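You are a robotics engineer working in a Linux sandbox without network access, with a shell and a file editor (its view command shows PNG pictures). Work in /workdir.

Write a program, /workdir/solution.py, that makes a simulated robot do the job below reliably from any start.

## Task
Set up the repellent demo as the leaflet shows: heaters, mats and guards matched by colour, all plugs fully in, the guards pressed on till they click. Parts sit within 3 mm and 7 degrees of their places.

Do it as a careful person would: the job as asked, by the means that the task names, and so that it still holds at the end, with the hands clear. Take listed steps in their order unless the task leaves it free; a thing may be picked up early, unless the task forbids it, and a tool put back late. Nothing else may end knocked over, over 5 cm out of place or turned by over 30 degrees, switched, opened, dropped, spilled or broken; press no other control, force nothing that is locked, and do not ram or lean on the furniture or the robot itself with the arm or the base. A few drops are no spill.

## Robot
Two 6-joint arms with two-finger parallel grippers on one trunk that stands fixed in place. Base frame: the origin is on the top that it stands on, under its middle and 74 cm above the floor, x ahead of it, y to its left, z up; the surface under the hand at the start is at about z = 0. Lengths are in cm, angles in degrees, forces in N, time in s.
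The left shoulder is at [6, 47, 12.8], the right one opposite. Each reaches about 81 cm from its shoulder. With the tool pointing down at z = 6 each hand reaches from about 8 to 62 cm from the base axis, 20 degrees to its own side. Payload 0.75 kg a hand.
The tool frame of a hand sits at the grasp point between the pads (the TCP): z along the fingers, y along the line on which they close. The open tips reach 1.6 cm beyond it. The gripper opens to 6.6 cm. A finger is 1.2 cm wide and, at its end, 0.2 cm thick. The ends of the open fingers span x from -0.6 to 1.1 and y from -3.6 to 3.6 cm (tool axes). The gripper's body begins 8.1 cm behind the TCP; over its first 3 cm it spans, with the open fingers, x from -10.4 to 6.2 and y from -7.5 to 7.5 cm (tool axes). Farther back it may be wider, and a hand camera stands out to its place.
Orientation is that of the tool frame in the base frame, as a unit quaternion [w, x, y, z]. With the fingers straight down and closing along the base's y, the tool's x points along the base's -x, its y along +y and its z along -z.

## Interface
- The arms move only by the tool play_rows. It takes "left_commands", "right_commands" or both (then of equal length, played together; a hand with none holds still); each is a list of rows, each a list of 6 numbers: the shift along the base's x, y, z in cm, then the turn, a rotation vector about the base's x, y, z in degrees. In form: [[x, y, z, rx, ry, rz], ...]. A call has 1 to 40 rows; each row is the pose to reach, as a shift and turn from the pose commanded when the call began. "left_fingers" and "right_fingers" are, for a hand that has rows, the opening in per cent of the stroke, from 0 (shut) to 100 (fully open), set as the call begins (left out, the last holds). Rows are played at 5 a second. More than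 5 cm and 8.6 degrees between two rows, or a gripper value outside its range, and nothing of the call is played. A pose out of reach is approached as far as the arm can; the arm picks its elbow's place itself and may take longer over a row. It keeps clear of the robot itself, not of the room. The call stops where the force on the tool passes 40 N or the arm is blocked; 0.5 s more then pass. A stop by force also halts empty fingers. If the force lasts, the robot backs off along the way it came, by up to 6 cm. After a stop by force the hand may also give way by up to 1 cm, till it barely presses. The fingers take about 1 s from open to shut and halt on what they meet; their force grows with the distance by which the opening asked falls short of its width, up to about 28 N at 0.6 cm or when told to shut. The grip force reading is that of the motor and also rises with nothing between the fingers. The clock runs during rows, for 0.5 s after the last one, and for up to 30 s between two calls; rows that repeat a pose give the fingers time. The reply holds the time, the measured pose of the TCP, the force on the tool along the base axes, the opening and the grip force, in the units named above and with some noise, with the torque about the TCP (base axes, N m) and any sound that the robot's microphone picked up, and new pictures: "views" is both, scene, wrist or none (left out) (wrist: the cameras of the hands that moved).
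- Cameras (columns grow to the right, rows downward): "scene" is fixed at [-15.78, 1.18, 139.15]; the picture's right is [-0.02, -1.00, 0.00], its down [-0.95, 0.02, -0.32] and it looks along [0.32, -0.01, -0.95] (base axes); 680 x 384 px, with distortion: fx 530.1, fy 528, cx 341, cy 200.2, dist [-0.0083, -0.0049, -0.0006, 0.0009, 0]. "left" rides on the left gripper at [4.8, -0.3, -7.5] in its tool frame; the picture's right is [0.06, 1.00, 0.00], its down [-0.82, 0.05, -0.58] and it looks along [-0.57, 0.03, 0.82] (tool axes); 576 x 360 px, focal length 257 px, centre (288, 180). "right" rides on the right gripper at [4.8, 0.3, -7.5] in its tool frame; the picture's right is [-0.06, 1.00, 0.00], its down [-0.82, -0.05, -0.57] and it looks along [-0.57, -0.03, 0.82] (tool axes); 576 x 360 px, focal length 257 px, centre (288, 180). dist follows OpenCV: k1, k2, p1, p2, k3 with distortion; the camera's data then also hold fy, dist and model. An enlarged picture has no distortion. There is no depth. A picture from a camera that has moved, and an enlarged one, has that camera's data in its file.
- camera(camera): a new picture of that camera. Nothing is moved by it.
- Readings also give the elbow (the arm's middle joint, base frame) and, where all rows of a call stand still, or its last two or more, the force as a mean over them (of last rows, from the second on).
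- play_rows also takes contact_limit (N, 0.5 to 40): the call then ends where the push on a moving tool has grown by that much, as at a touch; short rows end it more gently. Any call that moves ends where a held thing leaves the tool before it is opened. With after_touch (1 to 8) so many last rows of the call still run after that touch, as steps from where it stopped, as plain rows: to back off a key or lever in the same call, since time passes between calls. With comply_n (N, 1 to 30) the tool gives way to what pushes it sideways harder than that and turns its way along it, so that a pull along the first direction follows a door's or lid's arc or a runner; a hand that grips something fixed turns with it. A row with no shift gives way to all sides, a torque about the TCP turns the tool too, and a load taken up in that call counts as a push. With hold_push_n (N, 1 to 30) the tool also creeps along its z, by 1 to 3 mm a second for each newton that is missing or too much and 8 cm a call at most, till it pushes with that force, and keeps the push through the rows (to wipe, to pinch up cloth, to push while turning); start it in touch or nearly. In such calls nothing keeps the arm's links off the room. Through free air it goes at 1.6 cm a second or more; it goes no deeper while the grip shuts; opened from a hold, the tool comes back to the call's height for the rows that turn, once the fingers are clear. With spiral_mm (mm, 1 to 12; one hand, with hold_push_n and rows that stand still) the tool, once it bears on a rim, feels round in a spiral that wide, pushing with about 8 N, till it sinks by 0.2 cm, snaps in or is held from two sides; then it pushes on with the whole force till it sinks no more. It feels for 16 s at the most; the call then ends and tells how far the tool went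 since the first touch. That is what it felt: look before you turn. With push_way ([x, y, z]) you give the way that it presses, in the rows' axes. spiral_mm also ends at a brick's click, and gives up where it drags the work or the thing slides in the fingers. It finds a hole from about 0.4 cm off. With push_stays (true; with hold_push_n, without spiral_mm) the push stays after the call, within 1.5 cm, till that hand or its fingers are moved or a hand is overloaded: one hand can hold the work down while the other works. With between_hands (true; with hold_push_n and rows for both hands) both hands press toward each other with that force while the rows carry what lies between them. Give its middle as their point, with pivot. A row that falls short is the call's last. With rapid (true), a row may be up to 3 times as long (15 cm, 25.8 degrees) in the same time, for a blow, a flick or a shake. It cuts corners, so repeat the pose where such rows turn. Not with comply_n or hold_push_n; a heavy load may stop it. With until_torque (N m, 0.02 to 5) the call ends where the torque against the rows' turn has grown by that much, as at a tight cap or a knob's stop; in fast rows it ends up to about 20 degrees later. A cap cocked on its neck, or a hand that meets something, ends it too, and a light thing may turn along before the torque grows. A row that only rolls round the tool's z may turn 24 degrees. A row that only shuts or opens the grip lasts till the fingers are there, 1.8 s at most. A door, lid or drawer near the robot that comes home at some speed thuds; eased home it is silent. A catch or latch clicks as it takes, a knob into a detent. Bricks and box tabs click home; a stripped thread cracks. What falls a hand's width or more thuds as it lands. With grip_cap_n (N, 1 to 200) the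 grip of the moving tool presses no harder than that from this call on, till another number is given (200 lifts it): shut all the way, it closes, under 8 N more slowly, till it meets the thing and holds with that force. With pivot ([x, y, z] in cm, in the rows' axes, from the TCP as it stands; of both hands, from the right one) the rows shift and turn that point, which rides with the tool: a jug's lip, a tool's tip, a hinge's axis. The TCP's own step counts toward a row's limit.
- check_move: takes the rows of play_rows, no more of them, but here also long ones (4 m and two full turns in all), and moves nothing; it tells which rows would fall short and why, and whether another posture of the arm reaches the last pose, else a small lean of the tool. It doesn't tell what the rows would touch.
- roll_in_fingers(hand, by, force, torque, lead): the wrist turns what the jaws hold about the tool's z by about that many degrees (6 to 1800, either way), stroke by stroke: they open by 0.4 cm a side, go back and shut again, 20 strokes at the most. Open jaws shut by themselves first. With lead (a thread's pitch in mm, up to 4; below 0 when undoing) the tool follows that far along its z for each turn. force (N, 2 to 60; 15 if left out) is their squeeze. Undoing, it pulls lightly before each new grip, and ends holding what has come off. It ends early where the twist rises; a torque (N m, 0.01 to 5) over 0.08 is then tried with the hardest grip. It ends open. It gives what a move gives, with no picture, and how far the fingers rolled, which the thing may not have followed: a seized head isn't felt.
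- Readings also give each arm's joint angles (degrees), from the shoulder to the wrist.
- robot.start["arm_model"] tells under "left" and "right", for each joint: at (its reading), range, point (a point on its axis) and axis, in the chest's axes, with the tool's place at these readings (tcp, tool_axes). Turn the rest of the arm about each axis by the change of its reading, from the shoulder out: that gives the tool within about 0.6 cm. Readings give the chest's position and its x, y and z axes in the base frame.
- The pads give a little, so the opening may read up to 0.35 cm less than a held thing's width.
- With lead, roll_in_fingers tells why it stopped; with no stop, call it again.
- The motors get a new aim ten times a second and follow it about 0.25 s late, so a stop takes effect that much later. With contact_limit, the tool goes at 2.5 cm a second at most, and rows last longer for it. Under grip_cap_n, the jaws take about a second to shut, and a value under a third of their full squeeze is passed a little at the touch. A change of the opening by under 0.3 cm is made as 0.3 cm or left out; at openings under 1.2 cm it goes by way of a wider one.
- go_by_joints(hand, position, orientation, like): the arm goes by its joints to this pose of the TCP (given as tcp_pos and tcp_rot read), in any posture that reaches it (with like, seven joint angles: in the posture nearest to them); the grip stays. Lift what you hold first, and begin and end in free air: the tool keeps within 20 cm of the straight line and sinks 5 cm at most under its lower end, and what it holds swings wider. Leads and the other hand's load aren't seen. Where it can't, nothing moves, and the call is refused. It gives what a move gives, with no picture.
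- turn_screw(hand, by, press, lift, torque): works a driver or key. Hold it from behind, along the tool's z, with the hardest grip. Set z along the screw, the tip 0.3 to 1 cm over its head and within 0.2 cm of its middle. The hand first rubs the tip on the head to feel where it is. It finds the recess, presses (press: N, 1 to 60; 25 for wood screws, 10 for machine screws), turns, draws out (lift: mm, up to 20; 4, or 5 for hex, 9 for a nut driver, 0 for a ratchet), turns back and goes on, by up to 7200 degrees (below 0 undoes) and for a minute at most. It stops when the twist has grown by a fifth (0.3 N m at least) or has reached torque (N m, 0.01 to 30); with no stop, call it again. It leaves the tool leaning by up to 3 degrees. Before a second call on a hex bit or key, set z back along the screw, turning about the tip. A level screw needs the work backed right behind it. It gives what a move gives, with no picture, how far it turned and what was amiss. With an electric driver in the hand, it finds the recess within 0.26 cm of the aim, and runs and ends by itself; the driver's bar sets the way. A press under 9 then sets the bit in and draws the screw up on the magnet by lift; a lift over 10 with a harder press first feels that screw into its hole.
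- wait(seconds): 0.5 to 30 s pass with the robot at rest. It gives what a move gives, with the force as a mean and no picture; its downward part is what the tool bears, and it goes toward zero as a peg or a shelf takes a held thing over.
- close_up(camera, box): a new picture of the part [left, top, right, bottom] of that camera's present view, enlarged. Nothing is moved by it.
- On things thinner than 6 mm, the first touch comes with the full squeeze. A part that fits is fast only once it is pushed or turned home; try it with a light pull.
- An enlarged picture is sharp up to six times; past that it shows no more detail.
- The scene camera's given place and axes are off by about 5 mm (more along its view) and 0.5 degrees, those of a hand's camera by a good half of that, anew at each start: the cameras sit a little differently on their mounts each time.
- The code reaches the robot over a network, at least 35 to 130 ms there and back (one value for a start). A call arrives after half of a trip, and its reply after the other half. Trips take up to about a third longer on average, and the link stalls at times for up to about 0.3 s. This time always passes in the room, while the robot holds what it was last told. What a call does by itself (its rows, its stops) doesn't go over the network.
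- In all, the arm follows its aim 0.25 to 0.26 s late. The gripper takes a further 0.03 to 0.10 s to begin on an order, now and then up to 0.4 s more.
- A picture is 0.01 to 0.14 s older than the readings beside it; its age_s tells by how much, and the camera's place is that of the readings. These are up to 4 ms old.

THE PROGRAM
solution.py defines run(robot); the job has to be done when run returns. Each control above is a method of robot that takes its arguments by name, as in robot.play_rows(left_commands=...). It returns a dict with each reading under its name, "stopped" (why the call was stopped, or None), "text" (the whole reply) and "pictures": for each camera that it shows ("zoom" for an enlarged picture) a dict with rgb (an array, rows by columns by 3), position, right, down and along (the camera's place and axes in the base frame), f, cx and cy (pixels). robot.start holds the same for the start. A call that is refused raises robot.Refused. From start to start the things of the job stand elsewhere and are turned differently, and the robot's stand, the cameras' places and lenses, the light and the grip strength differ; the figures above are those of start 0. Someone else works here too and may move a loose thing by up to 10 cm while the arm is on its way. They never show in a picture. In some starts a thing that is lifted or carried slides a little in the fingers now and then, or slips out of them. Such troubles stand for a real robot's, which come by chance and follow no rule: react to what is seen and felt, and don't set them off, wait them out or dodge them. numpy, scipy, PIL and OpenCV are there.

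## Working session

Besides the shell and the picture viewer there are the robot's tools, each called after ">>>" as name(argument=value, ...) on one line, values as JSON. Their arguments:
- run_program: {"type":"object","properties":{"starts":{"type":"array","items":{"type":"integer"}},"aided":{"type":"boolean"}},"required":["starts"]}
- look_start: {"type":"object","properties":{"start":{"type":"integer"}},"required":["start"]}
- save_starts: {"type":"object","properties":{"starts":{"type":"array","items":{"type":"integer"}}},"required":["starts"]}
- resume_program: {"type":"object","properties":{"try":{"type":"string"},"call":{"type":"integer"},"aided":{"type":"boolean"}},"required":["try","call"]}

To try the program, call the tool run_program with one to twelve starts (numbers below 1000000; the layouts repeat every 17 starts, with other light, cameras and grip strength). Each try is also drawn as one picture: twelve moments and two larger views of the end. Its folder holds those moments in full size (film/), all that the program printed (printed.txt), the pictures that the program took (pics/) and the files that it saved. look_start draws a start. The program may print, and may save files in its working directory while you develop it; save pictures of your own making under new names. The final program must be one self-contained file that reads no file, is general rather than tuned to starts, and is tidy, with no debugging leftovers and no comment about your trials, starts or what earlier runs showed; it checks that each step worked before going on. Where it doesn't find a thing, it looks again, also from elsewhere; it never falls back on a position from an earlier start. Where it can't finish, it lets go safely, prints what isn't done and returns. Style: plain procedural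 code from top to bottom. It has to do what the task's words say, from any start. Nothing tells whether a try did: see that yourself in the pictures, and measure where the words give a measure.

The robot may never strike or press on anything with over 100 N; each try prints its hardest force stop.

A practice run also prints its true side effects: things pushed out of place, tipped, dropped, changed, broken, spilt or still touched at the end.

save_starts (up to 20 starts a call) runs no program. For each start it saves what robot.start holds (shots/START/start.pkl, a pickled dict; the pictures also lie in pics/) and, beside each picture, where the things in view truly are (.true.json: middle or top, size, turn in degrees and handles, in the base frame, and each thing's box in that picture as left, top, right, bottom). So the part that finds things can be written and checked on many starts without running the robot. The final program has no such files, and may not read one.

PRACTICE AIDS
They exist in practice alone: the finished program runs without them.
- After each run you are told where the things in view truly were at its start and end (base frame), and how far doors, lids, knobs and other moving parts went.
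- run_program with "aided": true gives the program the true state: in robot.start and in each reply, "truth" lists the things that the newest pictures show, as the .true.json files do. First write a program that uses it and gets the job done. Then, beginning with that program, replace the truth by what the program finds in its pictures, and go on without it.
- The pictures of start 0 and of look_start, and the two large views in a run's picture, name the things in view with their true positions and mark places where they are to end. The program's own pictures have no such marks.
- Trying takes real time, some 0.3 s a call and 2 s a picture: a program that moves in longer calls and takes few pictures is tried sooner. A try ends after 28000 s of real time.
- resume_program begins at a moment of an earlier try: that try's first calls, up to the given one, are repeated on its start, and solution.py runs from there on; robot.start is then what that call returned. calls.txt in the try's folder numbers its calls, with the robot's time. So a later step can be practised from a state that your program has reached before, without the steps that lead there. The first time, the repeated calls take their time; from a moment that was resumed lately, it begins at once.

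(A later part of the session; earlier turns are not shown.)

```bash
cd /workdir && cat src/60_handle.py src/70_run.py exp/none.py exp/log.py build
```

```text
# ---------------------------------------------------------------- handling

TIP = np.array([0.3, 0, 1.6])
CLICKING = ("cover", "heater", "guard")
# Where the shut fingers can press on a thing, in its own frame.
TOPS = {"cover": (0, 0, 1.9), "heater": (0, 1.4, HEATER_TOP), "guard": (0, 0, 2.9)}


def other_hand(hand):
    return HANDS[hand == "left"]


def refit(model, starts, views, slack, others, reach=16, about=np.eye(4)):
    """The best fit of a model near one of the given poses."""
    fits = [fit(model, start, views, slack, (10, 5, 3), others, T, about)
            for T in starts for start in [T] + [slide(model, T, view, reach, others) for view in views]]
    return max(fits, key=worth)


def confirm(hand, name):
    """Look at a thing that lies before the hand, and correct its pose."""
    things = STATE["things"]
    view = look(hand, apply(things[name], outer_points(name)), 40)
    slack = (0.4, 0.4, 0.4, 0.2, 0.2, 2) if things[name][2, 2] > 0.999 else (0.4, 0.4, 0.4, 1, 1, 1)
    found = refit(MODELS[name], [things[name]], [view], slack, occluders(name), 36, shift(*MODELS[name]["boxes"][0]["middle"]))
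    print("   confirm", view["id"], round(found["share"], 2), row_between(things[name], found["pose"]))  #DBG
    if found["share"] < 0.5 or found["count"] < 12:
        raise Trouble(f"the {name} is not where it was")
    things[name] = found["pose"]


def holding(hand):
    """Whether the fingers still have what they took."""
    arm = ARMS[hand]
    return bool(arm["load"]) and arm["opening"] > arm["grasp"]["width"] - min(0.6, 0.75 * arm["grasp"]["width"])


def check_hold(hand):
    if not holding(hand):
        raise Trouble(f"the {ARMS[hand]['load']} slipped out of the fingers")


def squared(grip, grasp):
    """A thing's pose in the tool's frame, set midway between the pads and flat against them."""
    return inv(grasp["pose"] @ pose_of(six_of(inv(grip @ grasp["pose"])) * [1, 0, 1, 0, 1, 0]))


def first_in_reach(hand, poses):
    return next((T for T in poses if leeway(hand, T) > 0), poses[-1])


def take(hand, name, grasp):
    """Pick a thing up."""
    arm, things = ARMS[hand], STATE["things"]
    park(other_hand(hand))
    set_fingers(hand, grasp["opening"])
    before = things[name] @ grasp["pose"] @ shift(z=-3.5)
    travel(hand, first_in_reach(hand, [before @ shift(z=-3.5), raised(before, 3), before]))
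    confirm(hand, name)
    glide(hand, things[name] @ grasp["pose"] @ shift(z=-3.5))
    confirm(hand, name)
    goal = things[name] @ grasp["pose"]
    for back, within in ((2.5, 0.2), (0.7, 0.15)):
        glide(hand, goal @ shift(z=-back))
        settle(hand, goal @ shift(z=-back), TIP, within, 3)
    settle(hand, goal, TIP)
    print("   at grasp", miss_at(hand, goal, TIP), arm["force"])  #DBG
    play(hand, [arm["aim"]] * 8, 0)
    print("   closed", arm["opening"], miss_at(hand, goal, TIP), arm["force"])  #DBG
    if abs(arm["opening"] - grasp["width"] + 0.1) > min(0.45, grasp["width"] / 2):
        set_fingers(hand, grasp["opening"])
        raise Trouble(f"the {name} was not gripped as planned")
    arm.update(load=name, grasp=grasp, grip=squared(inv(tool_pose(hand)) @ things.pop(name), grasp))
    for height in (0.8, 2, 3.5):
        glide(hand, raised(goal, height), 0.3)
    print("   lifted", arm["opening"], arm["force"])  #DBG
    check_hold(hand)


def post_watch(hand, points):
    """Bring the other hand to where its camera sees the points from the side; gives the cameras that see them."""
    watcher = other_hand(hand)
    spot, size = (points.min(0) + points.max(0)) / 2, np.ptp(points, axis=0).max()
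    own = expected_view(hand)["pose"][:3, 3] - spot
    room = boxes_of([(MODELS[name], T) for name, T in STATE["things"].items()], placed(tool_pose(hand), hand_balls(ARMS[hand]["opening"])))
    choices = []
    for T in [T for distance in (17, 25, 33) for T in viewpoints(watcher, spot, distance + size, (45, 57, 68), (-40, 0, 40))]:
        view = view_from(watcher, T)
        sight = view["pose"][:3, 3] - spot
        line = np.linspace([*(spot + 3.5 * unit(sight)), 0.6], [*(spot + sight), 0.6], 25)
        if clearances(line, room).min() > 0:
            askew = abs(abs(unit(sight) @ tool_pose(hand)[:3, 1]) - 0.65)
            choices.append((abs(unit(sight) @ unit(own)) + np.linalg.norm(sight) / 60 + askew
                            - 3 * in_sight(view, project(view, points), 10).mean(), T))
    for _, T in sorted(choices, key=lambda item: item[0])[:8]:
        way = route(watcher, T, 4)
        if way:
            follow(watcher, way)
            return [hand, watcher]
    return [hand]


def assembly():
    """The board and the heaters in it, as one shape."""
    boxes, patches = list(BOARD["boxes"]), list(BOARD["patches"])
    for name in [name for name in STATE["done"] if kind_of(name) == "heater"]:
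        boxes += [{**b, "middle": apply(on_board(name), b["middle"])} for b in MODELS[name]["boxes"][:2]]
        patches += [{**p, "middle": apply(on_board(name), p["middle"])} for p in MODELS[name]["patches"]]
    return shape(boxes, patches, spacing=0.25)


def views_of_seat(cameras, name, pose, seat):
    """Views of a thing at its seat, each camera's place corrected by how it sees the board."""
    things, views, model = STATE["things"], [], assembly()
    points = np.vstack([apply(pose, outer_points(name)), apply(seat, 5 * unit(DIRECTIONS))])
    others = [(MODELS[other], T) for other, T in {**things, name: pose}.items()
              if other != "board" and (kind_of(other) != "heater" or other not in STATE["done"])]
    for camera in cameras:
        view = look(camera, points, 25)
        if views:
            mask_fingers(view, views[0]["tool"], ARMS[cameras[0]]["opening"])
        found = refit(model, [things["board"]], [view], (0.3, 0.3, 0.3, 0.4, 0.4, 0.4), others, 30, inv(things["board"]) @ seat)
        print("    host", view["id"], round(found["share"], 2), round(found["count"]), row_between(seat, found["pose"] @ inv(things["board"]) @ seat))  #DBG
        view["fix"] = things["board"] @ inv(found["pose"])
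        view["pose"] = view["fix"] @ view["pose"]
        views.append(view)
    return views


def sight(hand, cameras, seat):
    """See how the held thing stands to its seat; gives the pose of the tool that would have it there."""
    arm = ARMS[hand]
    name, grip = arm["load"], squared(arm["grip"], arm["grasp"])
    views = views_of_seat(cameras, name, tool_pose(hand) @ grip, seat)
    check_hold(hand)
    tool, slack, pinch = views[0]["fix"] @ tool_pose(hand), (0.12, 0.015, 0.12, 0.5, 2, 0.5), inv(grip) @ shift(0.3, 0, 1.1)
    found = refit(MODELS[name], [tool @ grip], views, slack, occluders(name), 16, pinch)
    if found["share"] < 0.66:
        slid = [tool @ grip @ pinch @ turn(Y, degrees) @ shift(z=out) @ inv(pinch) for degrees in range(-24, 25, 8) for out in (-0.4, 0, 0.5)]
        other = refit(MODELS[name], slid, views, slack, occluders(name), 24, pinch)
        found = other if worth(other) > worth(found) + 0.04 else found
    print("    held", round(found["share"], 2), round(found["count"]), "slid", six_of(inv(tool @ grip @ pinch) @ found["pose"] @ pinch), "off", row_between(seat, found["pose"]))  #DBG
    STATE.setdefault("dbg", []).append((name, "board", [(v["id"], v["pose"]) for v in views], found["pose"], STATE["things"]["board"]))  #DBG
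    if found["share"] > 0.4:
        arm["grip"] = inv(tool) @ found["pose"]
    return inv(views[0]["fix"]) @ seat @ inv(arm["grip"])


def lower(hand, goal, point, until, guided=-np.inf):
    """Go down toward the goal in small steps, to the given height over it or till something resists.

    Under the height from which the thing is guided by its seat, the tool yields to the side. Gives the height that is left.
    """
    arm = ARMS[hand]
    for _ in range(60):
        miss = miss_at(hand, goal, point)
        if -miss[2] < until or arm["force"][2] > TOUCH:
            break
        if -miss[2] < guided:
            goal = moved(goal @ shift(*point), -miss * [0.5, 0.5, 0, 0.3, 0.3, 0.3]) @ shift(*-point)
            miss = miss_at(hand, goal, point)
        step = 0.12 if np.linalg.norm(miss[:2]) < 0.1 or -miss[2] < guided else 0.05
        nudge(hand, np.r_[0.7 * miss[:2], -step, 0.3 * miss[3:]], point, 0.4 * (arm["force"][2] < 4))
        print("     lower", miss_at(hand, goal, point), arm["force"])  #DBG
    return -miss_at(hand, goal, point)[2]


def push(hand, point, most):
    """Press down, harder and harder up to a force, till a click is heard; then ease off."""
    start, force = apply(tool_pose(hand), point), TOUCH
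    for _ in range(16):
        sunk = (start - apply(tool_pose(hand), point))[2]
        if STATE["clicked"] or sunk > 1.2 or ARMS[hand]["force"][2] > most - 1:
            break
        force = min(max(force, ARMS[hand]["force"][2]) + 4, most + 1)
        reply = bear(hand, point, force)
        print("     push", round(force), round(sunk, 2), ARMS[hand]["force"], reply.get("heard"))  #DBG
        if reply["stopped"]:
            break
    for _ in range(8):
        if ARMS[hand]["force"][2] > 5:
            bear(hand, point, 1)


def let_go(hand):
    """Open the fingers and back away from the thing."""
    arm = ARMS[hand]
    STATE["things"][arm["load"]] = tool_pose(hand) @ arm["grip"]
    arm["load"] = None
    play(hand, [arm["aim"]] * 5, min(arm["grasp"]["width"] + 1.2, 6.6))
    rest(hand)
    glide(hand, tool_pose(hand) @ shift(z=-3.5), 0.4)


def set_down(hand, pose):
    """Put the held thing on the table."""
    goal = pose @ inv(ARMS[hand]["grip"])
    travel(hand, first_in_reach(hand, [raised(goal, 5), raised(goal, 3.5)]), 0.7)
    check_hold(hand)
    glide(hand, raised(goal, 1.8))
    settle(hand, raised(goal, 1.0), TIP, 0.15)
    lower(hand, goal, TIP, -1.0, 0.3)
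    check_hold(hand)
    let_go(hand)


def enter(hand, cameras, seat):
    """Lower the held thing into its seat, feeling round for it where it doesn't go in; gives the point that leads."""
    arm = ARMS[hand]
    kind = kind_of(arm["load"])
    inside = SINK[kind] - 0.35
    goal = sight(hand, cameras, seat)
    for spiral in (3, 3, 4, 5):
        point = apply(arm["grip"], -BLADE * Z if kind in ("heater", "cover") else 0 * Z)
        settle(hand, raised(goal, ABOVE[kind] + 0.8), point, 0.12)
        lower(hand, goal, point, SINK[kind] + 0.6)
        goal = sight(hand, cameras, seat)
        if lower(hand, goal, point, -0.6, inside) > inside:
            print("  blocked", miss_at(hand, goal, point))  #DBG
            bear(hand, point, 4)
            reply = play(hand, [arm["aim"]] * 3, hold_push_n=9, spiral_mm=spiral, push_way=[0, 0, -1])
            print("  spiral", miss_at(hand, goal, point), arm["force"], reply["stopped"], reply.get("heard"))  #DBG
            lower(hand, goal, point, -0.6, np.inf)
        goal = sight(hand, cameras, seat)
        if STATE["clicked"] or -miss_at(hand, goal, point)[2] < inside:
            return point
        bear(hand, point, 0)
        rest(hand)
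        glide(hand, raised(tool_pose(hand), 1.2), 0.3)
    raise Trouble(f"the {arm['load']} doesn't go in")


def insert(hand, seat):
    """Fit the held thing into a seat on the board and let go of it; gives the cameras that see it."""
    arm = ARMS[hand]
    name = arm["load"]
    kind, goal = kind_of(name), seat @ inv(arm["grip"])
    travel(hand, first_in_reach(hand, [raised(goal, ABOVE[kind] + height) for height in (3.2, 2.4, 1.4)]), 0.7)
    check_hold(hand)
    glide(hand, raised(goal, ABOVE[kind] + 1.4))
    cameras = post_watch(hand, np.vstack([apply(raised(seat, height), outer_points(name)) for height in (1, ABOVE[kind] + 1)]))
    point = enter(hand, cameras, seat)
    push(hand, point, HARDEST if kind in CLICKING else TOUCH + 4)
    let_go(hand)
    return cameras


def press(name, seat):
    """Press a thing home with the shut fingers; gives the camera that sees it."""
    rooms = {hand: surroundings(hand, [name], alone=True) for hand in HANDS}
    choices = [(hand, lean, seat @ flip @ shift(*TOPS[kind_of(name)]) @ turn(Z, yaw) @ turn(Y, 180 - lean) @ shift(*-TIP))
               for hand in HANDS for flip in FLIPS[:2] for yaw in range(0, 360, 30) for lean in range(-45, 46, 15)]
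    prices = [strain(hand, T, 0, rooms[hand], 3.5) + (lean / 15) ** 2 for hand, lean, T in choices]
    if min(prices) == np.inf:
        raise Trouble(f"there is no way to press the {name}")
    hand, _, goal = choices[np.argmin(prices)]
    park(other_hand(hand))
    set_fingers(hand, 0)
    travel(hand, first_in_reach(hand, [raised(goal, 5), raised(goal, 3.5)]))
    glide(hand, raised(goal, 2))
    goal = inv(views_of_seat([hand], name, seat, seat)[0]["fix"]) @ goal
    settle(hand, raised(goal, 0.8), TIP, 0.12)
    lower(hand, goal, TIP, -0.6, 0.2)
    push(hand, TIP, HARDEST + 2)
    rest(hand)
    glide(hand, raised(tool_pose(hand), 3.5), 0.4)
    return [hand]


def height_in_seat(name, seat, cameras):
    """How far a thing that has been let go of is seen to stand above its seat."""
    views = views_of_seat(cameras, name, seat, seat)
    found = refit(MODELS[name], [seat, raised(seat, 0.6)], views, (0.1, 0.1, 0.3, 1.5, 1.5, 1.5), occluders(name))
    off = row_between(seat, found["pose"])
    print("  seated", name, round(found["share"], 2), off, STATE["clicked"])  #DBG
    STATE.setdefault("dbg", []).append((name, "board", [(v["id"], v["pose"]) for v in views], found["pose"], STATE["things"]["board"]))  #DBG
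    if found["share"] < 0.45 or np.linalg.norm(off[:2]) > 0.4 or np.linalg.norm(off[3:]) > 7:
        raise Trouble(f"the {name} is not seen in its seat")
    STATE["things"][name] = raised(seat, max(off[2], 0))
    return off[2]


def bring(name):
    """Take a thing to its place, by way of other places where it has to be gripped anew.

    Gives its pose there and the cameras that see it.
    """
    for _ in range(4):
        hand = locate(name)
        for seat in places(name):
            if (np.array(gap(seat, STATE["things"][name])) < (0.5, 8)).all():
                return seat, [hand]
        hand, grasp, goal, final = plan(name)
        print(name, hand, "width", grasp["width"], "tilt", round(grasp["tilt"]), "final", final, round(STATE["price"], 1), "call", len(LOG))  #DBG
        STATE["tried"] = STATE["things"][name] @ grasp["pose"]
        take(hand, name, grasp)
        STATE["tried"] = goal @ grasp["pose"]
        if final:
            return goal, insert(hand, goal)
        (insert if kind_of(name) == "mat" else set_down)(hand, goal)
    raise Trouble(f"the {name} could not be brought within reach of its place")


def place(name):
    """Fit a thing to the board, and make sure by ear or by eye that it is fully in."""
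    seat, cameras = bring(name)
    if not STATE["clicked"]:
        height = height_in_seat(name, seat, cameras)
        if kind_of(name) in CLICKING:
            print("no click", name)  #DBG
            cameras = press(name, seat)
            height = 0 if STATE["clicked"] else height_in_seat(name, seat, cameras)
        if height > (0.08 if kind_of(name) in CLICKING else 0.25):
            raise Trouble(f"the {name} is not fully in")
    STATE["things"][name] = seat
    STATE["done"].append(name)


# ---------------------------------------------------------------- the job

def clear_hands():
    """Put down whatever is held, and take both arms out of the way."""
    for hand, arm in ARMS.items():
        rest(hand)
        if not holding(hand):
            arm["load"] = None
        if tool_pose(hand)[2, 3] < 14 or arm["load"]:
            glide(hand, first_in_reach(hand, [raised(tool_pose(hand), 4), tool_pose(hand) @ shift(z=-4)]), 0.4)
    for hand, arm in ARMS.items():
        if arm["load"]:
            park(other_hand(hand))
            set_down(hand, spare_place(hand))
    for hand in HANDS:
        park(hand)
        set_fingers(hand, 6.6)


def spare_place(hand):
    """A pose in which the held thing can be left."""
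    arm = ARMS[hand]
    name, room = arm["load"], surroundings(hand, alone=True)
    poses = seats(name) + stops(name)
    prices = [strain(hand, T @ inv(arm["grip"]), arm["grasp"]["opening"], room, 3.5) for T in poses]
    return poses[np.argmin(prices)]


def run(robot):
    set_up(robot)
    calibrate()
    survey()
    for name in STEPS:
        STATE.update(clicked=False, failed=[])
        for _ in range(5):
            STATE["tried"] = np.eye(4)
            try:
                place(name)
                break
            except Trouble as trouble:
                print(f"Trying again: {trouble}.")
                STATE["failed"].append(STATE["tried"])
                clear_hands()
        else:
            break
    clear_hands()
    print("Not done:", [name for name in STEPS if name not in STATE["done"]])

import pickle, time, builtins, copy
LOG=[]; VIEWS=[]; SNAP=[]; _out=open('trace.txt','w')
def print(*a,**k):
    builtins.print(f'[{len(LOG)}]',*a,file=_out,flush=True)
    if not str(a[0]).startswith(' '): builtins.print(*a)
class Logged:
    def __init__(s,r): s._r=r; s.start=r.start; s.Refused=r.Refused
    def __getattr__(s,n):
        f=getattr(s._r,n)
        def g(**kw):
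            SNAP.append(({h:{k:v for k,v in a.items() if k!='lens'} for h,a in ARMS.items()},{k:copy.copy(v) for k,v in STATE.items() if k not in('robot','dbg','scene')}))
            r=f(**kw); LOG.append((n,kw,{k:v for k,v in r.items() if k!='pictures'})); return r
        return g
_make_view=make_view
def make_view(picture,pose):
    v=_make_view(picture,pose); v['id']=len(VIEWS)
    VIEWS.append(dict(call=len(LOG),pic={**picture,'rgb':cv2.imencode('.jpg',picture['rgb'],[1,97])[1]},pose=pose,things=dict(STATE['things']),arms={h:dict(a) for h,a in ARMS.items()}))
    for a in VIEWS[-1]['arms'].values(): a.pop('lens',None)
    return v
np.set_printoptions(precision=2,suppress=True,linewidth=200)
_run=globals().get('main') or run
def run(robot):
    try: _run(Logged(robot))
    finally: pickle.dump(LOG,open('log.pkl','wb')); pickle.dump(VIEWS,open('views.pkl','wb')); pickle.dump(STATE.get('dbg'),open('dbg.pkl','wb')); pickle.dump((SNAP,{h:a.get('lens') for h,a in ARMS.items()},{k:v for k,v in STATE.get('scene',{}).items() if k in('focal','centre','pose','blind')}),open('snap.pkl','wb'))
#!/bin/bash
# ./build final | ./build [exp file]
if [ "$1" = final ]; then cat src/*.py | grep -v '#DBG' > solution.py; else cat src/*.py $1 exp/log.py > solution.py; fi
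python3 -m py_compile solution.py && wc -l solution.py
```

>>> run_program(starts=[34,39,40], aided=true)

```text
start 34: the program ran to its end; ended at 1781 s after 1285 calls; force stops 0; side effects: none; picture: runs/020_start34/film.png
truly, at the start (base frame, cm): lemon repellent mat middle [35.2, -37.6, 3.3], turned -80.0 degrees; iris repellent mat middle [33.3, -26.8, 3.3], turned -80.0 degrees; rose repellent mat middle [34.2, -32.2, 3.3], turned -80.0 degrees; scent card middle [40.5, -31.1, 6.7], turned -80.0 degrees; lemon heater middle [19.9, 18.0, 2.2], turned -177.0 degrees; lemon guard middle [24.7, -22.5, 0.9], turned -27.0 degrees; iris heater middle [48.1, 21.8, 2.2], turned -177.0 degrees; iris guard middle [6.6, -28.7, 0.9], turned 64.0 degrees; rose heater middle [21.5, 35.7, 2.2], turned 20.0 degrees; rose guard middle [7.5, -18.0, 0.9], turned -10.0 degrees; socket cover middle [46.9, -3.3, 1.8], turned -2.0 degrees; mat holder middle [37.0, -31.7, 1.3], turned -80.0 degrees; plug holder middle [32.0, 30.0, 1.2], turned -90.0 degrees; leaflet middle [64.9, -3.6, 13.3], turned -92.0 degrees
truly, at the end (base frame, cm): lemon repellent mat middle [32.0, 11.7, 8.2], turned -90.0 degrees; iris repellent mat middle [32.0, 3.9, 8.2], turned 90.0 degrees; rose repellent mat middle [32.0, -11.7, 8.2], turned 90.0 degrees; scent card middle [38.0, 0.0, 7.1], turned -90.0 degrees; lemon heater middle [32.0, 11.7, 5.5], turned 90.0 degrees; lemon guard middle [32.0, 11.7, 9.1], turned 90.0 degrees; iris heater middle [32.0, 3.9, 5.5], turned -90.0 degrees; iris guard middle [32.0, 3.9, 9.1], turned 89.0 degrees; rose heater middle [32.0, -11.7, 5.5], turned -90.0 degrees; rose guard middle [32.0, -11.7, 9.1], turned 89.0 degrees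; socket cover middle [32.0, -3.9, 4.4], turned 90.0 degrees; mat holder middle [36.4, -31.9, 1.3], turned -80.0 degrees; plug holder middle [32.0, 30.0, 1.2], turned -90.0 degrees
cover right width 0.8 tilt 15 final True 1.8 call 92
lemon heater left width 5.2 tilt 45 final True 4.9 call 181
iris heater left width 5.2 tilt 135 final False 6.9 call 260
iris heater right width 5.2 tilt 30 final True 2.9 call 317
rose heater left width 5.2 tilt 100 final False 6.8 call 415
rose heater right width 5.2 tilt 30 final True 2.7 call 460
lemon mat right width 0.3 tilt 30 final True 3.3 call 557
iris mat right width 0.3 tilt 35 final True 3.8 call 643
rose mat right width 0.3 tilt 0 final True 2.3 call 742
lemon guard right width 3.6 tilt 90 final False 10.3 call 823
lemon guard left width 3.6 tilt 35 final True 5.4 call 859
iris guard right width 3.6 tilt 100 final False 10.9 call 943
iris guard left width 3.6 tilt 35 final True 5.3 call 988
rose guard right width 3.6 tilt 90 final False 9.9 call 1069
rose guard right width 3.6 tilt 35 final True 4.3 call 1111
card right width 0.3 tilt 15 final True 1.0 call 1195
Not done: []

start 39: the program ran to its end; ended at 1809 s after 1236 calls; force stops 0; side effects: none; picture: runs/020_start39/film.png
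truly, at the start (base frame, cm): lemon repellent mat middle [40.3, -40.3, 3.3], turned -85.0 degrees; iris repellent mat middle [39.3, -29.4, 3.3], turned -85.0 degrees; rose repellent mat middle [39.8, -34.9, 3.3], turned -85.0 degrees; scent card middle [46.1, -34.3, 6.7], turned -85.0 degrees; lemon heater middle [16.0, 23.2, 2.2], turned -91.0 degrees; lemon guard middle [10.2, -21.4, 0.9], turned -47.0 degrees; iris heater middle [44.8, 18.3, 2.2], turned -149.0 degrees; iris guard middle [19.6, -31.4, 0.9], turned -180.0 degrees; rose heater middle [27.5, 34.5, 3.7], turned -90.0 degrees; rose guard middle [19.4, -6.6, 0.9], turned -32.0 degrees; socket cover middle [47.0, 40.4, 1.8], turned -112.0 degrees; plug holder middle [32.0, 30.0, 1.2], turned -90.0 degrees; leaflet middle [65.2, 3.4, 13.3], turned -104.0 degrees; mat holder middle [42.6, -34.6, 1.3], turned -85.0 degrees
truly, at the end (base frame, cm): lemon repellent mat middle [32.0, 11.7, 8.2], turned -90.0 degrees; iris repellent mat middle [32.0, 3.9, 8.2], turned 90.0 degrees; rose repellent mat middle [32.0, -11.7, 8.2], turned -90.0 degrees; scent card middle [38.0, 0.0, 7.1], turned -90.0 degrees; lemon heater middle [32.0, 11.7, 5.5], turned 90.0 degrees; lemon guard middle [32.0, 11.7, 9.1], turned 90.0 degrees; iris heater middle [32.0, 3.9, 5.5], turned 90.0 degrees; iris guard middle [32.0, 3.9, 9.1], turned 90.0 degrees; rose heater middle [32.0, -11.7, 5.5], turned 90.0 degrees; rose guard middle [32.0, -11.7, 9.1], turned 90.0 degrees; socket cover middle [32.0, -3.9, 4.4], turned 90.0 degrees; plug holder middle [32.0, 30.0, 1.2], turned -90.0 degrees; mat holder middle [42.3, -34.8, 1.3], turned -86.0 degrees
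cover left width 0.8 tilt 10 final True 1.3 call 90
lemon heater left width 5.2 tilt 50 final True 5.4 call 180
iris heater left width 5.2 tilt 45 final True 5.0 call 281
rose heater left width 5.2 tilt 30 final True 2.7 call 369
lemon mat right width 0.3 tilt 30 final True 3.1 call 462
iris mat right width 0.3 tilt 15 final True 2.6 call 547
rose mat right width 0.3 tilt 0 final True 2.2 call 669
lemon guard right width 3.6 tilt 60 final False 7.4 call 756
lemon guard left width 3.6 tilt 0 final True 1.0 call 809
iris guard right width 3.6 tilt 45 final True 6.1 call 900
rose guard right width 3.6 tilt 35 final True 5.6 call 996
card right width 0.3 tilt 15 final True 1.0 call 1082
Trying again: the card is not seen in its seat.
card right width 0.3 tilt 15 final True 1.3 call 1160
Not done: []

start 40: the program ran to its end; ended at 1852 s after 1285 calls; force stops 0; side effects: none; picture: runs/020_start40/film.png
truly, at the start (base frame, cm): lemon repellent mat middle [42.9, -40.0, 3.3], turned -71.0 degrees; iris repellent mat middle [39.5, -29.6, 3.3], turned -71.0 degrees; rose repellent mat middle [41.2, -34.8, 3.3], turned -71.0 degrees; scent card middle [47.2, -32.8, 6.7], turned -71.0 degrees; lemon heater middle [13.7, 11.7, 2.2], turned 114.0 degrees; lemon guard middle [10.8, -30.7, 0.9], turned -107.0 degrees; iris heater middle [44.3, 19.9, 2.2], turned -161.0 degrees; iris guard middle [17.7, -31.3, 0.9], turned 174.0 degrees; rose heater middle [21.1, 34.9, 2.2], turned 136.0 degrees; rose guard middle [15.4, -19.9, 0.9], turned -6.0 degrees; socket cover middle [52.4, 33.5, 1.8], turned 123.0 degrees; plug holder middle [32.0, 30.0, 1.2], turned -90.0 degrees; mat holder middle [43.9, -33.9, 1.3], turned -71.0 degrees; leaflet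 middle [65.7, -3.2, 13.3], turned -93.0 degrees
truly, at the end (base frame, cm): scent card middle [45.4, 0.9, 0.6], turned -91.0 degrees; lemon heater middle [32.0, 11.7, 5.5], turned -90.0 degrees; lemon guard middle [32.0, 11.7, 9.1], turned -90.0 degrees; iris heater middle [32.0, 3.9, 5.5], turned 90.0 degrees; iris guard middle [32.0, 3.9, 9.1], turned 90.0 degrees; rose heater middle [32.0, -11.7, 5.5], turned 90.0 degrees; rose guard middle [32.0, -11.7, 9.1], turned 91.0 degrees; socket cover middle [32.0, -3.9, 4.4], turned 90.0 degrees; plug holder middle [32.0, 30.0, 1.2], turned -90.0 degrees; mat holder middle [43.7, -34.0, 1.3], turned -71.0 degrees
cover left width 0.8 tilt 10 final True 1.4 call 91
lemon heater right width 5.2 tilt 30 final True 2.9 call 222
Trying again: the right arm has no free way.
iris heater left width 5.2 tilt 55 final True 6.8 call 328
rose heater left width 5.2 tilt 100 final False 8.3 call 422
rose heater left width 5.2 tilt 30 final True 3.1 call 458
Trying again: the left arm has no free way.
lemon mat right width 0.3 tilt 35 final True 3.3 call 551
iris mat right width 0.3 tilt 35 final True 3.8 call 664
rose mat right width 0.3 tilt 0 final True 1.8 call 747
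lemon guard right width 3.6 tilt 50 final False 6.0 call 818
lemon guard left width 3.6 tilt 0 final True 1.0 call 867
iris guard right width 3.6 tilt 45 final True 5.3 call 954
rose guard right width 3.6 tilt 50 final True 7.6 call 1043
card right width 0.3 tilt 15 final True 1.2 call 1133
Trying again: the card is not seen in its seat.
Trying again: there is no way to take the card.
Trying again: there is no way to take the card.
Trying again: there is no way to take the card.
Trying again: there is no way to take the card.
Not done: ['card']
```

```bash
cd /workdir && sed -n '/^\[1133\] card/,$p' runs/020_start40/trace.txt | cut -c1-170 | head -70
```

```text
[1133] card right width 0.3 tilt 15 final True 1.2 call 1133
[1137]    confirm 168 0.65 [-0.09 -0.02 -0.    0.   -0.   -0.12]
[1140]    confirm 169 0.85 [-0.04  0.07 -0.1  -0.    0.01  0.03]
[1152]    at grasp [ 0.06  0.06 -0.    0.01 -0.25 -0.11] [-8.  -2.3 -1.6]
[1153]    closed 0.19 [ 0.01 -0.   -0.06 -0.25 -0.18 -0.18] [-3.8 -0.4  0. ]
[1156]    lifted 0.19 [-1.1 -0.7 -4.7]
[1161]     host 170 0.73 270 [ 0.12 -0.13 -0.02 -0.32 -0.24 -0.03]
[1163]     host 171 0.93 406 [ 0.05  0.05 -0.01  0.35  0.2   0.15]
[1163]     held 0.76 121 slid [-0.29 -0.01  0.11  0.88  1.26 -0.44] off [-0.22  0.07  2.55  1.76  1.22  0.27]
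[1172]     host 172 0.71 232 [ 0.12 -0.12 -0.   -0.36 -0.28 -0.02]
[1174]     host 173 0.94 407 [ 0.04  0.06 -0.01  0.36  0.24  0.17]
[1174]     held 0.7 120 slid [ 0.01 -0.    0.05  0.81  0.06 -0.37] off [ 0.01 -0.1   2.19 -0.29  0.08 -0.25]
[1175]      lower [-0.01 -0.08 -2.18  0.06  0.01  0.28] [2.8 4.8 2.6]
[1176]      lower [ 0.02 -0.02 -1.95  0.21  0.05 -0.01] [3.6 4.1 2.4]
[1177]      lower [-0.03 -0.08 -1.91  0.14  0.14 -0.07] [7.3 8.6 9. ]
[1178]      lower [-0.04  0.   -1.74  0.05  0.07 -0.03] [ 8.  10.9  9.9]
[1179]      lower [-0.02 -0.03 -1.73 -0.11  0.07 -0.01] [ 8.3 11.1 11. ]
[1179]   blocked [-0.02 -0.03 -1.73 -0.11  0.07 -0.01]
[1181]   spiral [-1.64 -0.71  1.06 -2.94  3.2   1.34] [-1.  -1.  -0.4] stopped in row 3 (right hand): it sank and bears again, or is held from two sides; the commanded po
[1183]     host 174 0.68 198 [ 0.14 -0.1   0.05 -0.2  -0.25  0.03]
[1185]     host 175 0.93 406 [ 0.05  0.05 -0.05  0.35  0.23  0.13]
[1185]     held 0.62 105 slid [ 0.12  0.   -0.2   1.1  -2.52 -0.32] off [ 1.57  0.22 -0.88  0.19 -2.96 -1.49]
[1186]      push 14 0.0 [3.1 7.  9.2] None
[1187]      push 15 0.01 [ 3.7  4.1 12.9] None
[1188]      push 15 0.01 [-1.4 -1.3  8.5] None
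[1189]      push 15 0.01 [ 4.7  5.1 17.7] None
[1195]     host 176 0.5 212 [ 0.15 -0.09  0.03 -0.19 -0.26  0.07]
[1197]     host 177 0.92 384 [ 0.04  0.06 -0.04  0.35  0.23  0.16]
[1197]   seated card 0.43 [ 0.04 -0.   -0.79  1.26  0.83  1.32] False
[1197] Trying again: the card is not seen in its seat.
[1210]   inspect card [178, 179] 0.15 [39.52  0.97  0.16] tilt 2
[1256]   inspect card [196] 0.93 [52.18  1.04  0.13] tilt 87
[1256] Trying again: there is no way to take the card.
[1263]   inspect card [197] 0.94 [52.14  1.06  0.12] tilt 87
[1263] Trying again: there is no way to take the card.
[1270]   inspect card [198] 0.94 [52.17  1.05  0.11] tilt 87
[1270] Trying again: there is no way to take the card.
[1280]   inspect card [199, 200] 0.97 [52.31  0.82 -0.01] tilt 87
[1280] Trying again: there is no way to take the card.
[1285] Not done: ['card']
```

```bash
cd /workdir && sed -n '/^\[1082\] card/,$p' runs/020_start39/trace.txt | cut -c1-170 | grep -v lower | head -70; cat tmp/t5.py
```

```text
[1082] card right width 0.3 tilt 15 final True 1.0 call 1082
[1087]    confirm 160 0.96 [-0.19 -0.02 -0.04 -0.    0.08  0.1 ]
[1090]    confirm 161 0.97 [ 0.01 -0.09 -0.05  0.    0.    0.27]
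[1105]    at grasp [ 0.    0.06 -0.03  0.17 -0.35  0.05] [-3.5 -1.6 -0.4]
[1106]    closed 0.21 [-0.15  0.01 -0.09  0.   -0.01 -0.07] [-3.   0.1  0.4]
[1109]    lifted 0.18 [ 1.7  0.8 -4.5]
[1114]     host 162 0.67 212 [-0.2   0.02 -0.03  0.12 -0.03  0.07]
[1116]     host 163 0.9 550 [-0.02  0.12  0.06 -0.05  0.17 -0.08]
[1116]     held 0.68 124 slid [-0.08 -0.   -0.21 -0.16 -0.05  0.4 ] off [ 0.26 -0.24  3.71  0.4   0.03 -0.6 ]
[1126]     host 164 0.67 225 [-0.16  0.04 -0.04  0.11 -0.    0.07]
[1128]     host 165 0.89 526 [-0.02  0.14  0.07 -0.07  0.19 -0.08]
[1128]     held 0.57 109 slid [ 0.02 -0.    0.02 -0.29 -0.03  0.45] off [-0.14 -0.15  2.1  -0.25  0.14  0.12]
[1133]   blocked [-0.13 -0.14 -1.44  0.    0.09 -0.01]
[1135]   spiral [-0.41 -1.39 -0.41 -3.58  1.74  0.3 ] [-2.6 -7.2  8.7] None None
[1138]     host 166 0.47 129 [-0.2   0.06 -0.08  0.06 -0.03  0.15]
[1140]     host 167 0.89 474 [-0.03  0.13  0.05 -0.05  0.22 -0.06]
[1140]     held 0.62 81 slid [ 0.11  0.   -0.33 -0.12  4.33  0.43] off [ 0.37  2.14  0.83  7.72 -1.84 -0.53]
[1141]      push 15 0.0 [ 4.   5.7 16.5] None
[1146]     host 168 0.58 295 [-0.19  0.06 -0.06  0.07 -0.03  0.26]
[1148]     host 169 0.89 484 [-0.03  0.11  0.05 -0.03  0.18 -0.05]
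[1148]   seated card 0.32 [ 0.04 -0.   -0.07  0.54  1.74  0.07] False
[1148] Trying again: the card is not seen in its seat.
[1160]   inspect card [170, 171] 0.66 [38.06  2.27  1.67] tilt 8
[1160] card right width 0.3 tilt 15 final True 1.3 call 1160
[1165]    confirm 172 0.86 [ 0.22  0.02  0.05 -0.05 -0.82  0.31]
[1168]    confirm 173 0.89 [ 0.03  0.03  0.    0.02 -0.67 -0.59]
[1178]    at grasp [ 0.12  0.11  0.41  0.42 -0.3  -0.16] [-2.5 -4.1 -3.2]
[1179]    closed 0.21 [ 0.08  0.06  0.29  0.08 -0.3  -0.09] [2.7 2.5 0.3]
[1182]    lifted 0.18 [ 0.5  1.1 -5.1]
[1187]     host 174 0.54 136 [-0.08 -0.05  0.03 -0.14 -0.39 -0.1 ]
[1189]     host 175 0.91 376 [-0.06  0.04  0.13 -0.21  0.14 -0.23]
[1189]     held 0.76 144 slid [ 0.26 -0.   -0.14 -0.04 -0.68 -0.17] off [-0.09 -0.4   2.23 -0.09  0.48  0.57]
[1195]     host 176 0.56 159 [-0.07  0.01  0.07 -0.15 -0.41 -0.05]
[1197]     host 177 0.91 398 [-0.07  0.01  0.1  -0.2   0.14 -0.24]
[1197]     held 0.71 139 slid [-0.08  0.   -0.03  0.1  -0.09 -0.17] off [ 0.19  0.26  2.21  0.45 -0.4  -0.19]
[1220]     host 178 0.58 138 [-0.1   0.01 -0.   -0.22 -0.29 -0.02]
[1222]     host 179 0.91 391 [-0.09  0.07  0.14 -0.19  0.13 -0.24]
[1222]     held 0.71 96 slid [-0.01 -0.   -0.05 -0.12  0.17 -0.25] off [ 0.06 -0.04 -0.18  0.3  -0.24  0.15]
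[1223]      push 14 0.0 [-3.6 -4.7  2.1] None
[1224]      push 15 0.0 [ 1.3  3.9 12.7] None
[1225]      push 15 0.01 [ 2.2  2.  14.5] None
[1230]     host 180 0.59 177 [-0.09 -0.02  0.05 -0.27 -0.41 -0.01]
[1232]     host 181 0.91 391 [-0.08  0.03  0.11 -0.17  0.15 -0.22]
[1232]   seated card 0.61 [ 0.01  0.02  0.04  0.73 -1.59  0.26] False
[1236] Not done: []
from dev import *
class R: pass
run=sys.argv[1]
r=R(); r.start=pickle.load(open('shots/9/start.pkl','rb')); set_up(r)
V=views(run); D=pickle.load(open(run+'/dbg.pkl','rb'))
ims=[]
for k in map(int,sys.argv[2:]):
    name,host,vs,held,hp=next(d for d in D if k in [i for i,_ in d[2]])
    for i,pose in vs:
        v=getview(V[i]); v['pose']=pose
        im=draw(v,[(MODELS[name],held,[(MODELS[host],hp)]),(MODELS[host],hp,[(MODELS[name],held)])],s=2)
        ims.append(cv2.resize(im,(768,480),interpolation=cv2.INTER_AREA))
while len(ims)%2: ims.append(ims[0]*0)
cv2.imwrite('tmp/a.png',np.vstack([np.hstack(ims[i:i+2]) for i in range(0,len(ims),2)]))
```

```bash
cd /workdir && ./py tmp/t5.py runs/020_start40 172 174 && cp tmp/a.png tmp/b.png && ./py tmp/t5.py runs/020_start39 164 166
```

```text
(no output)
```

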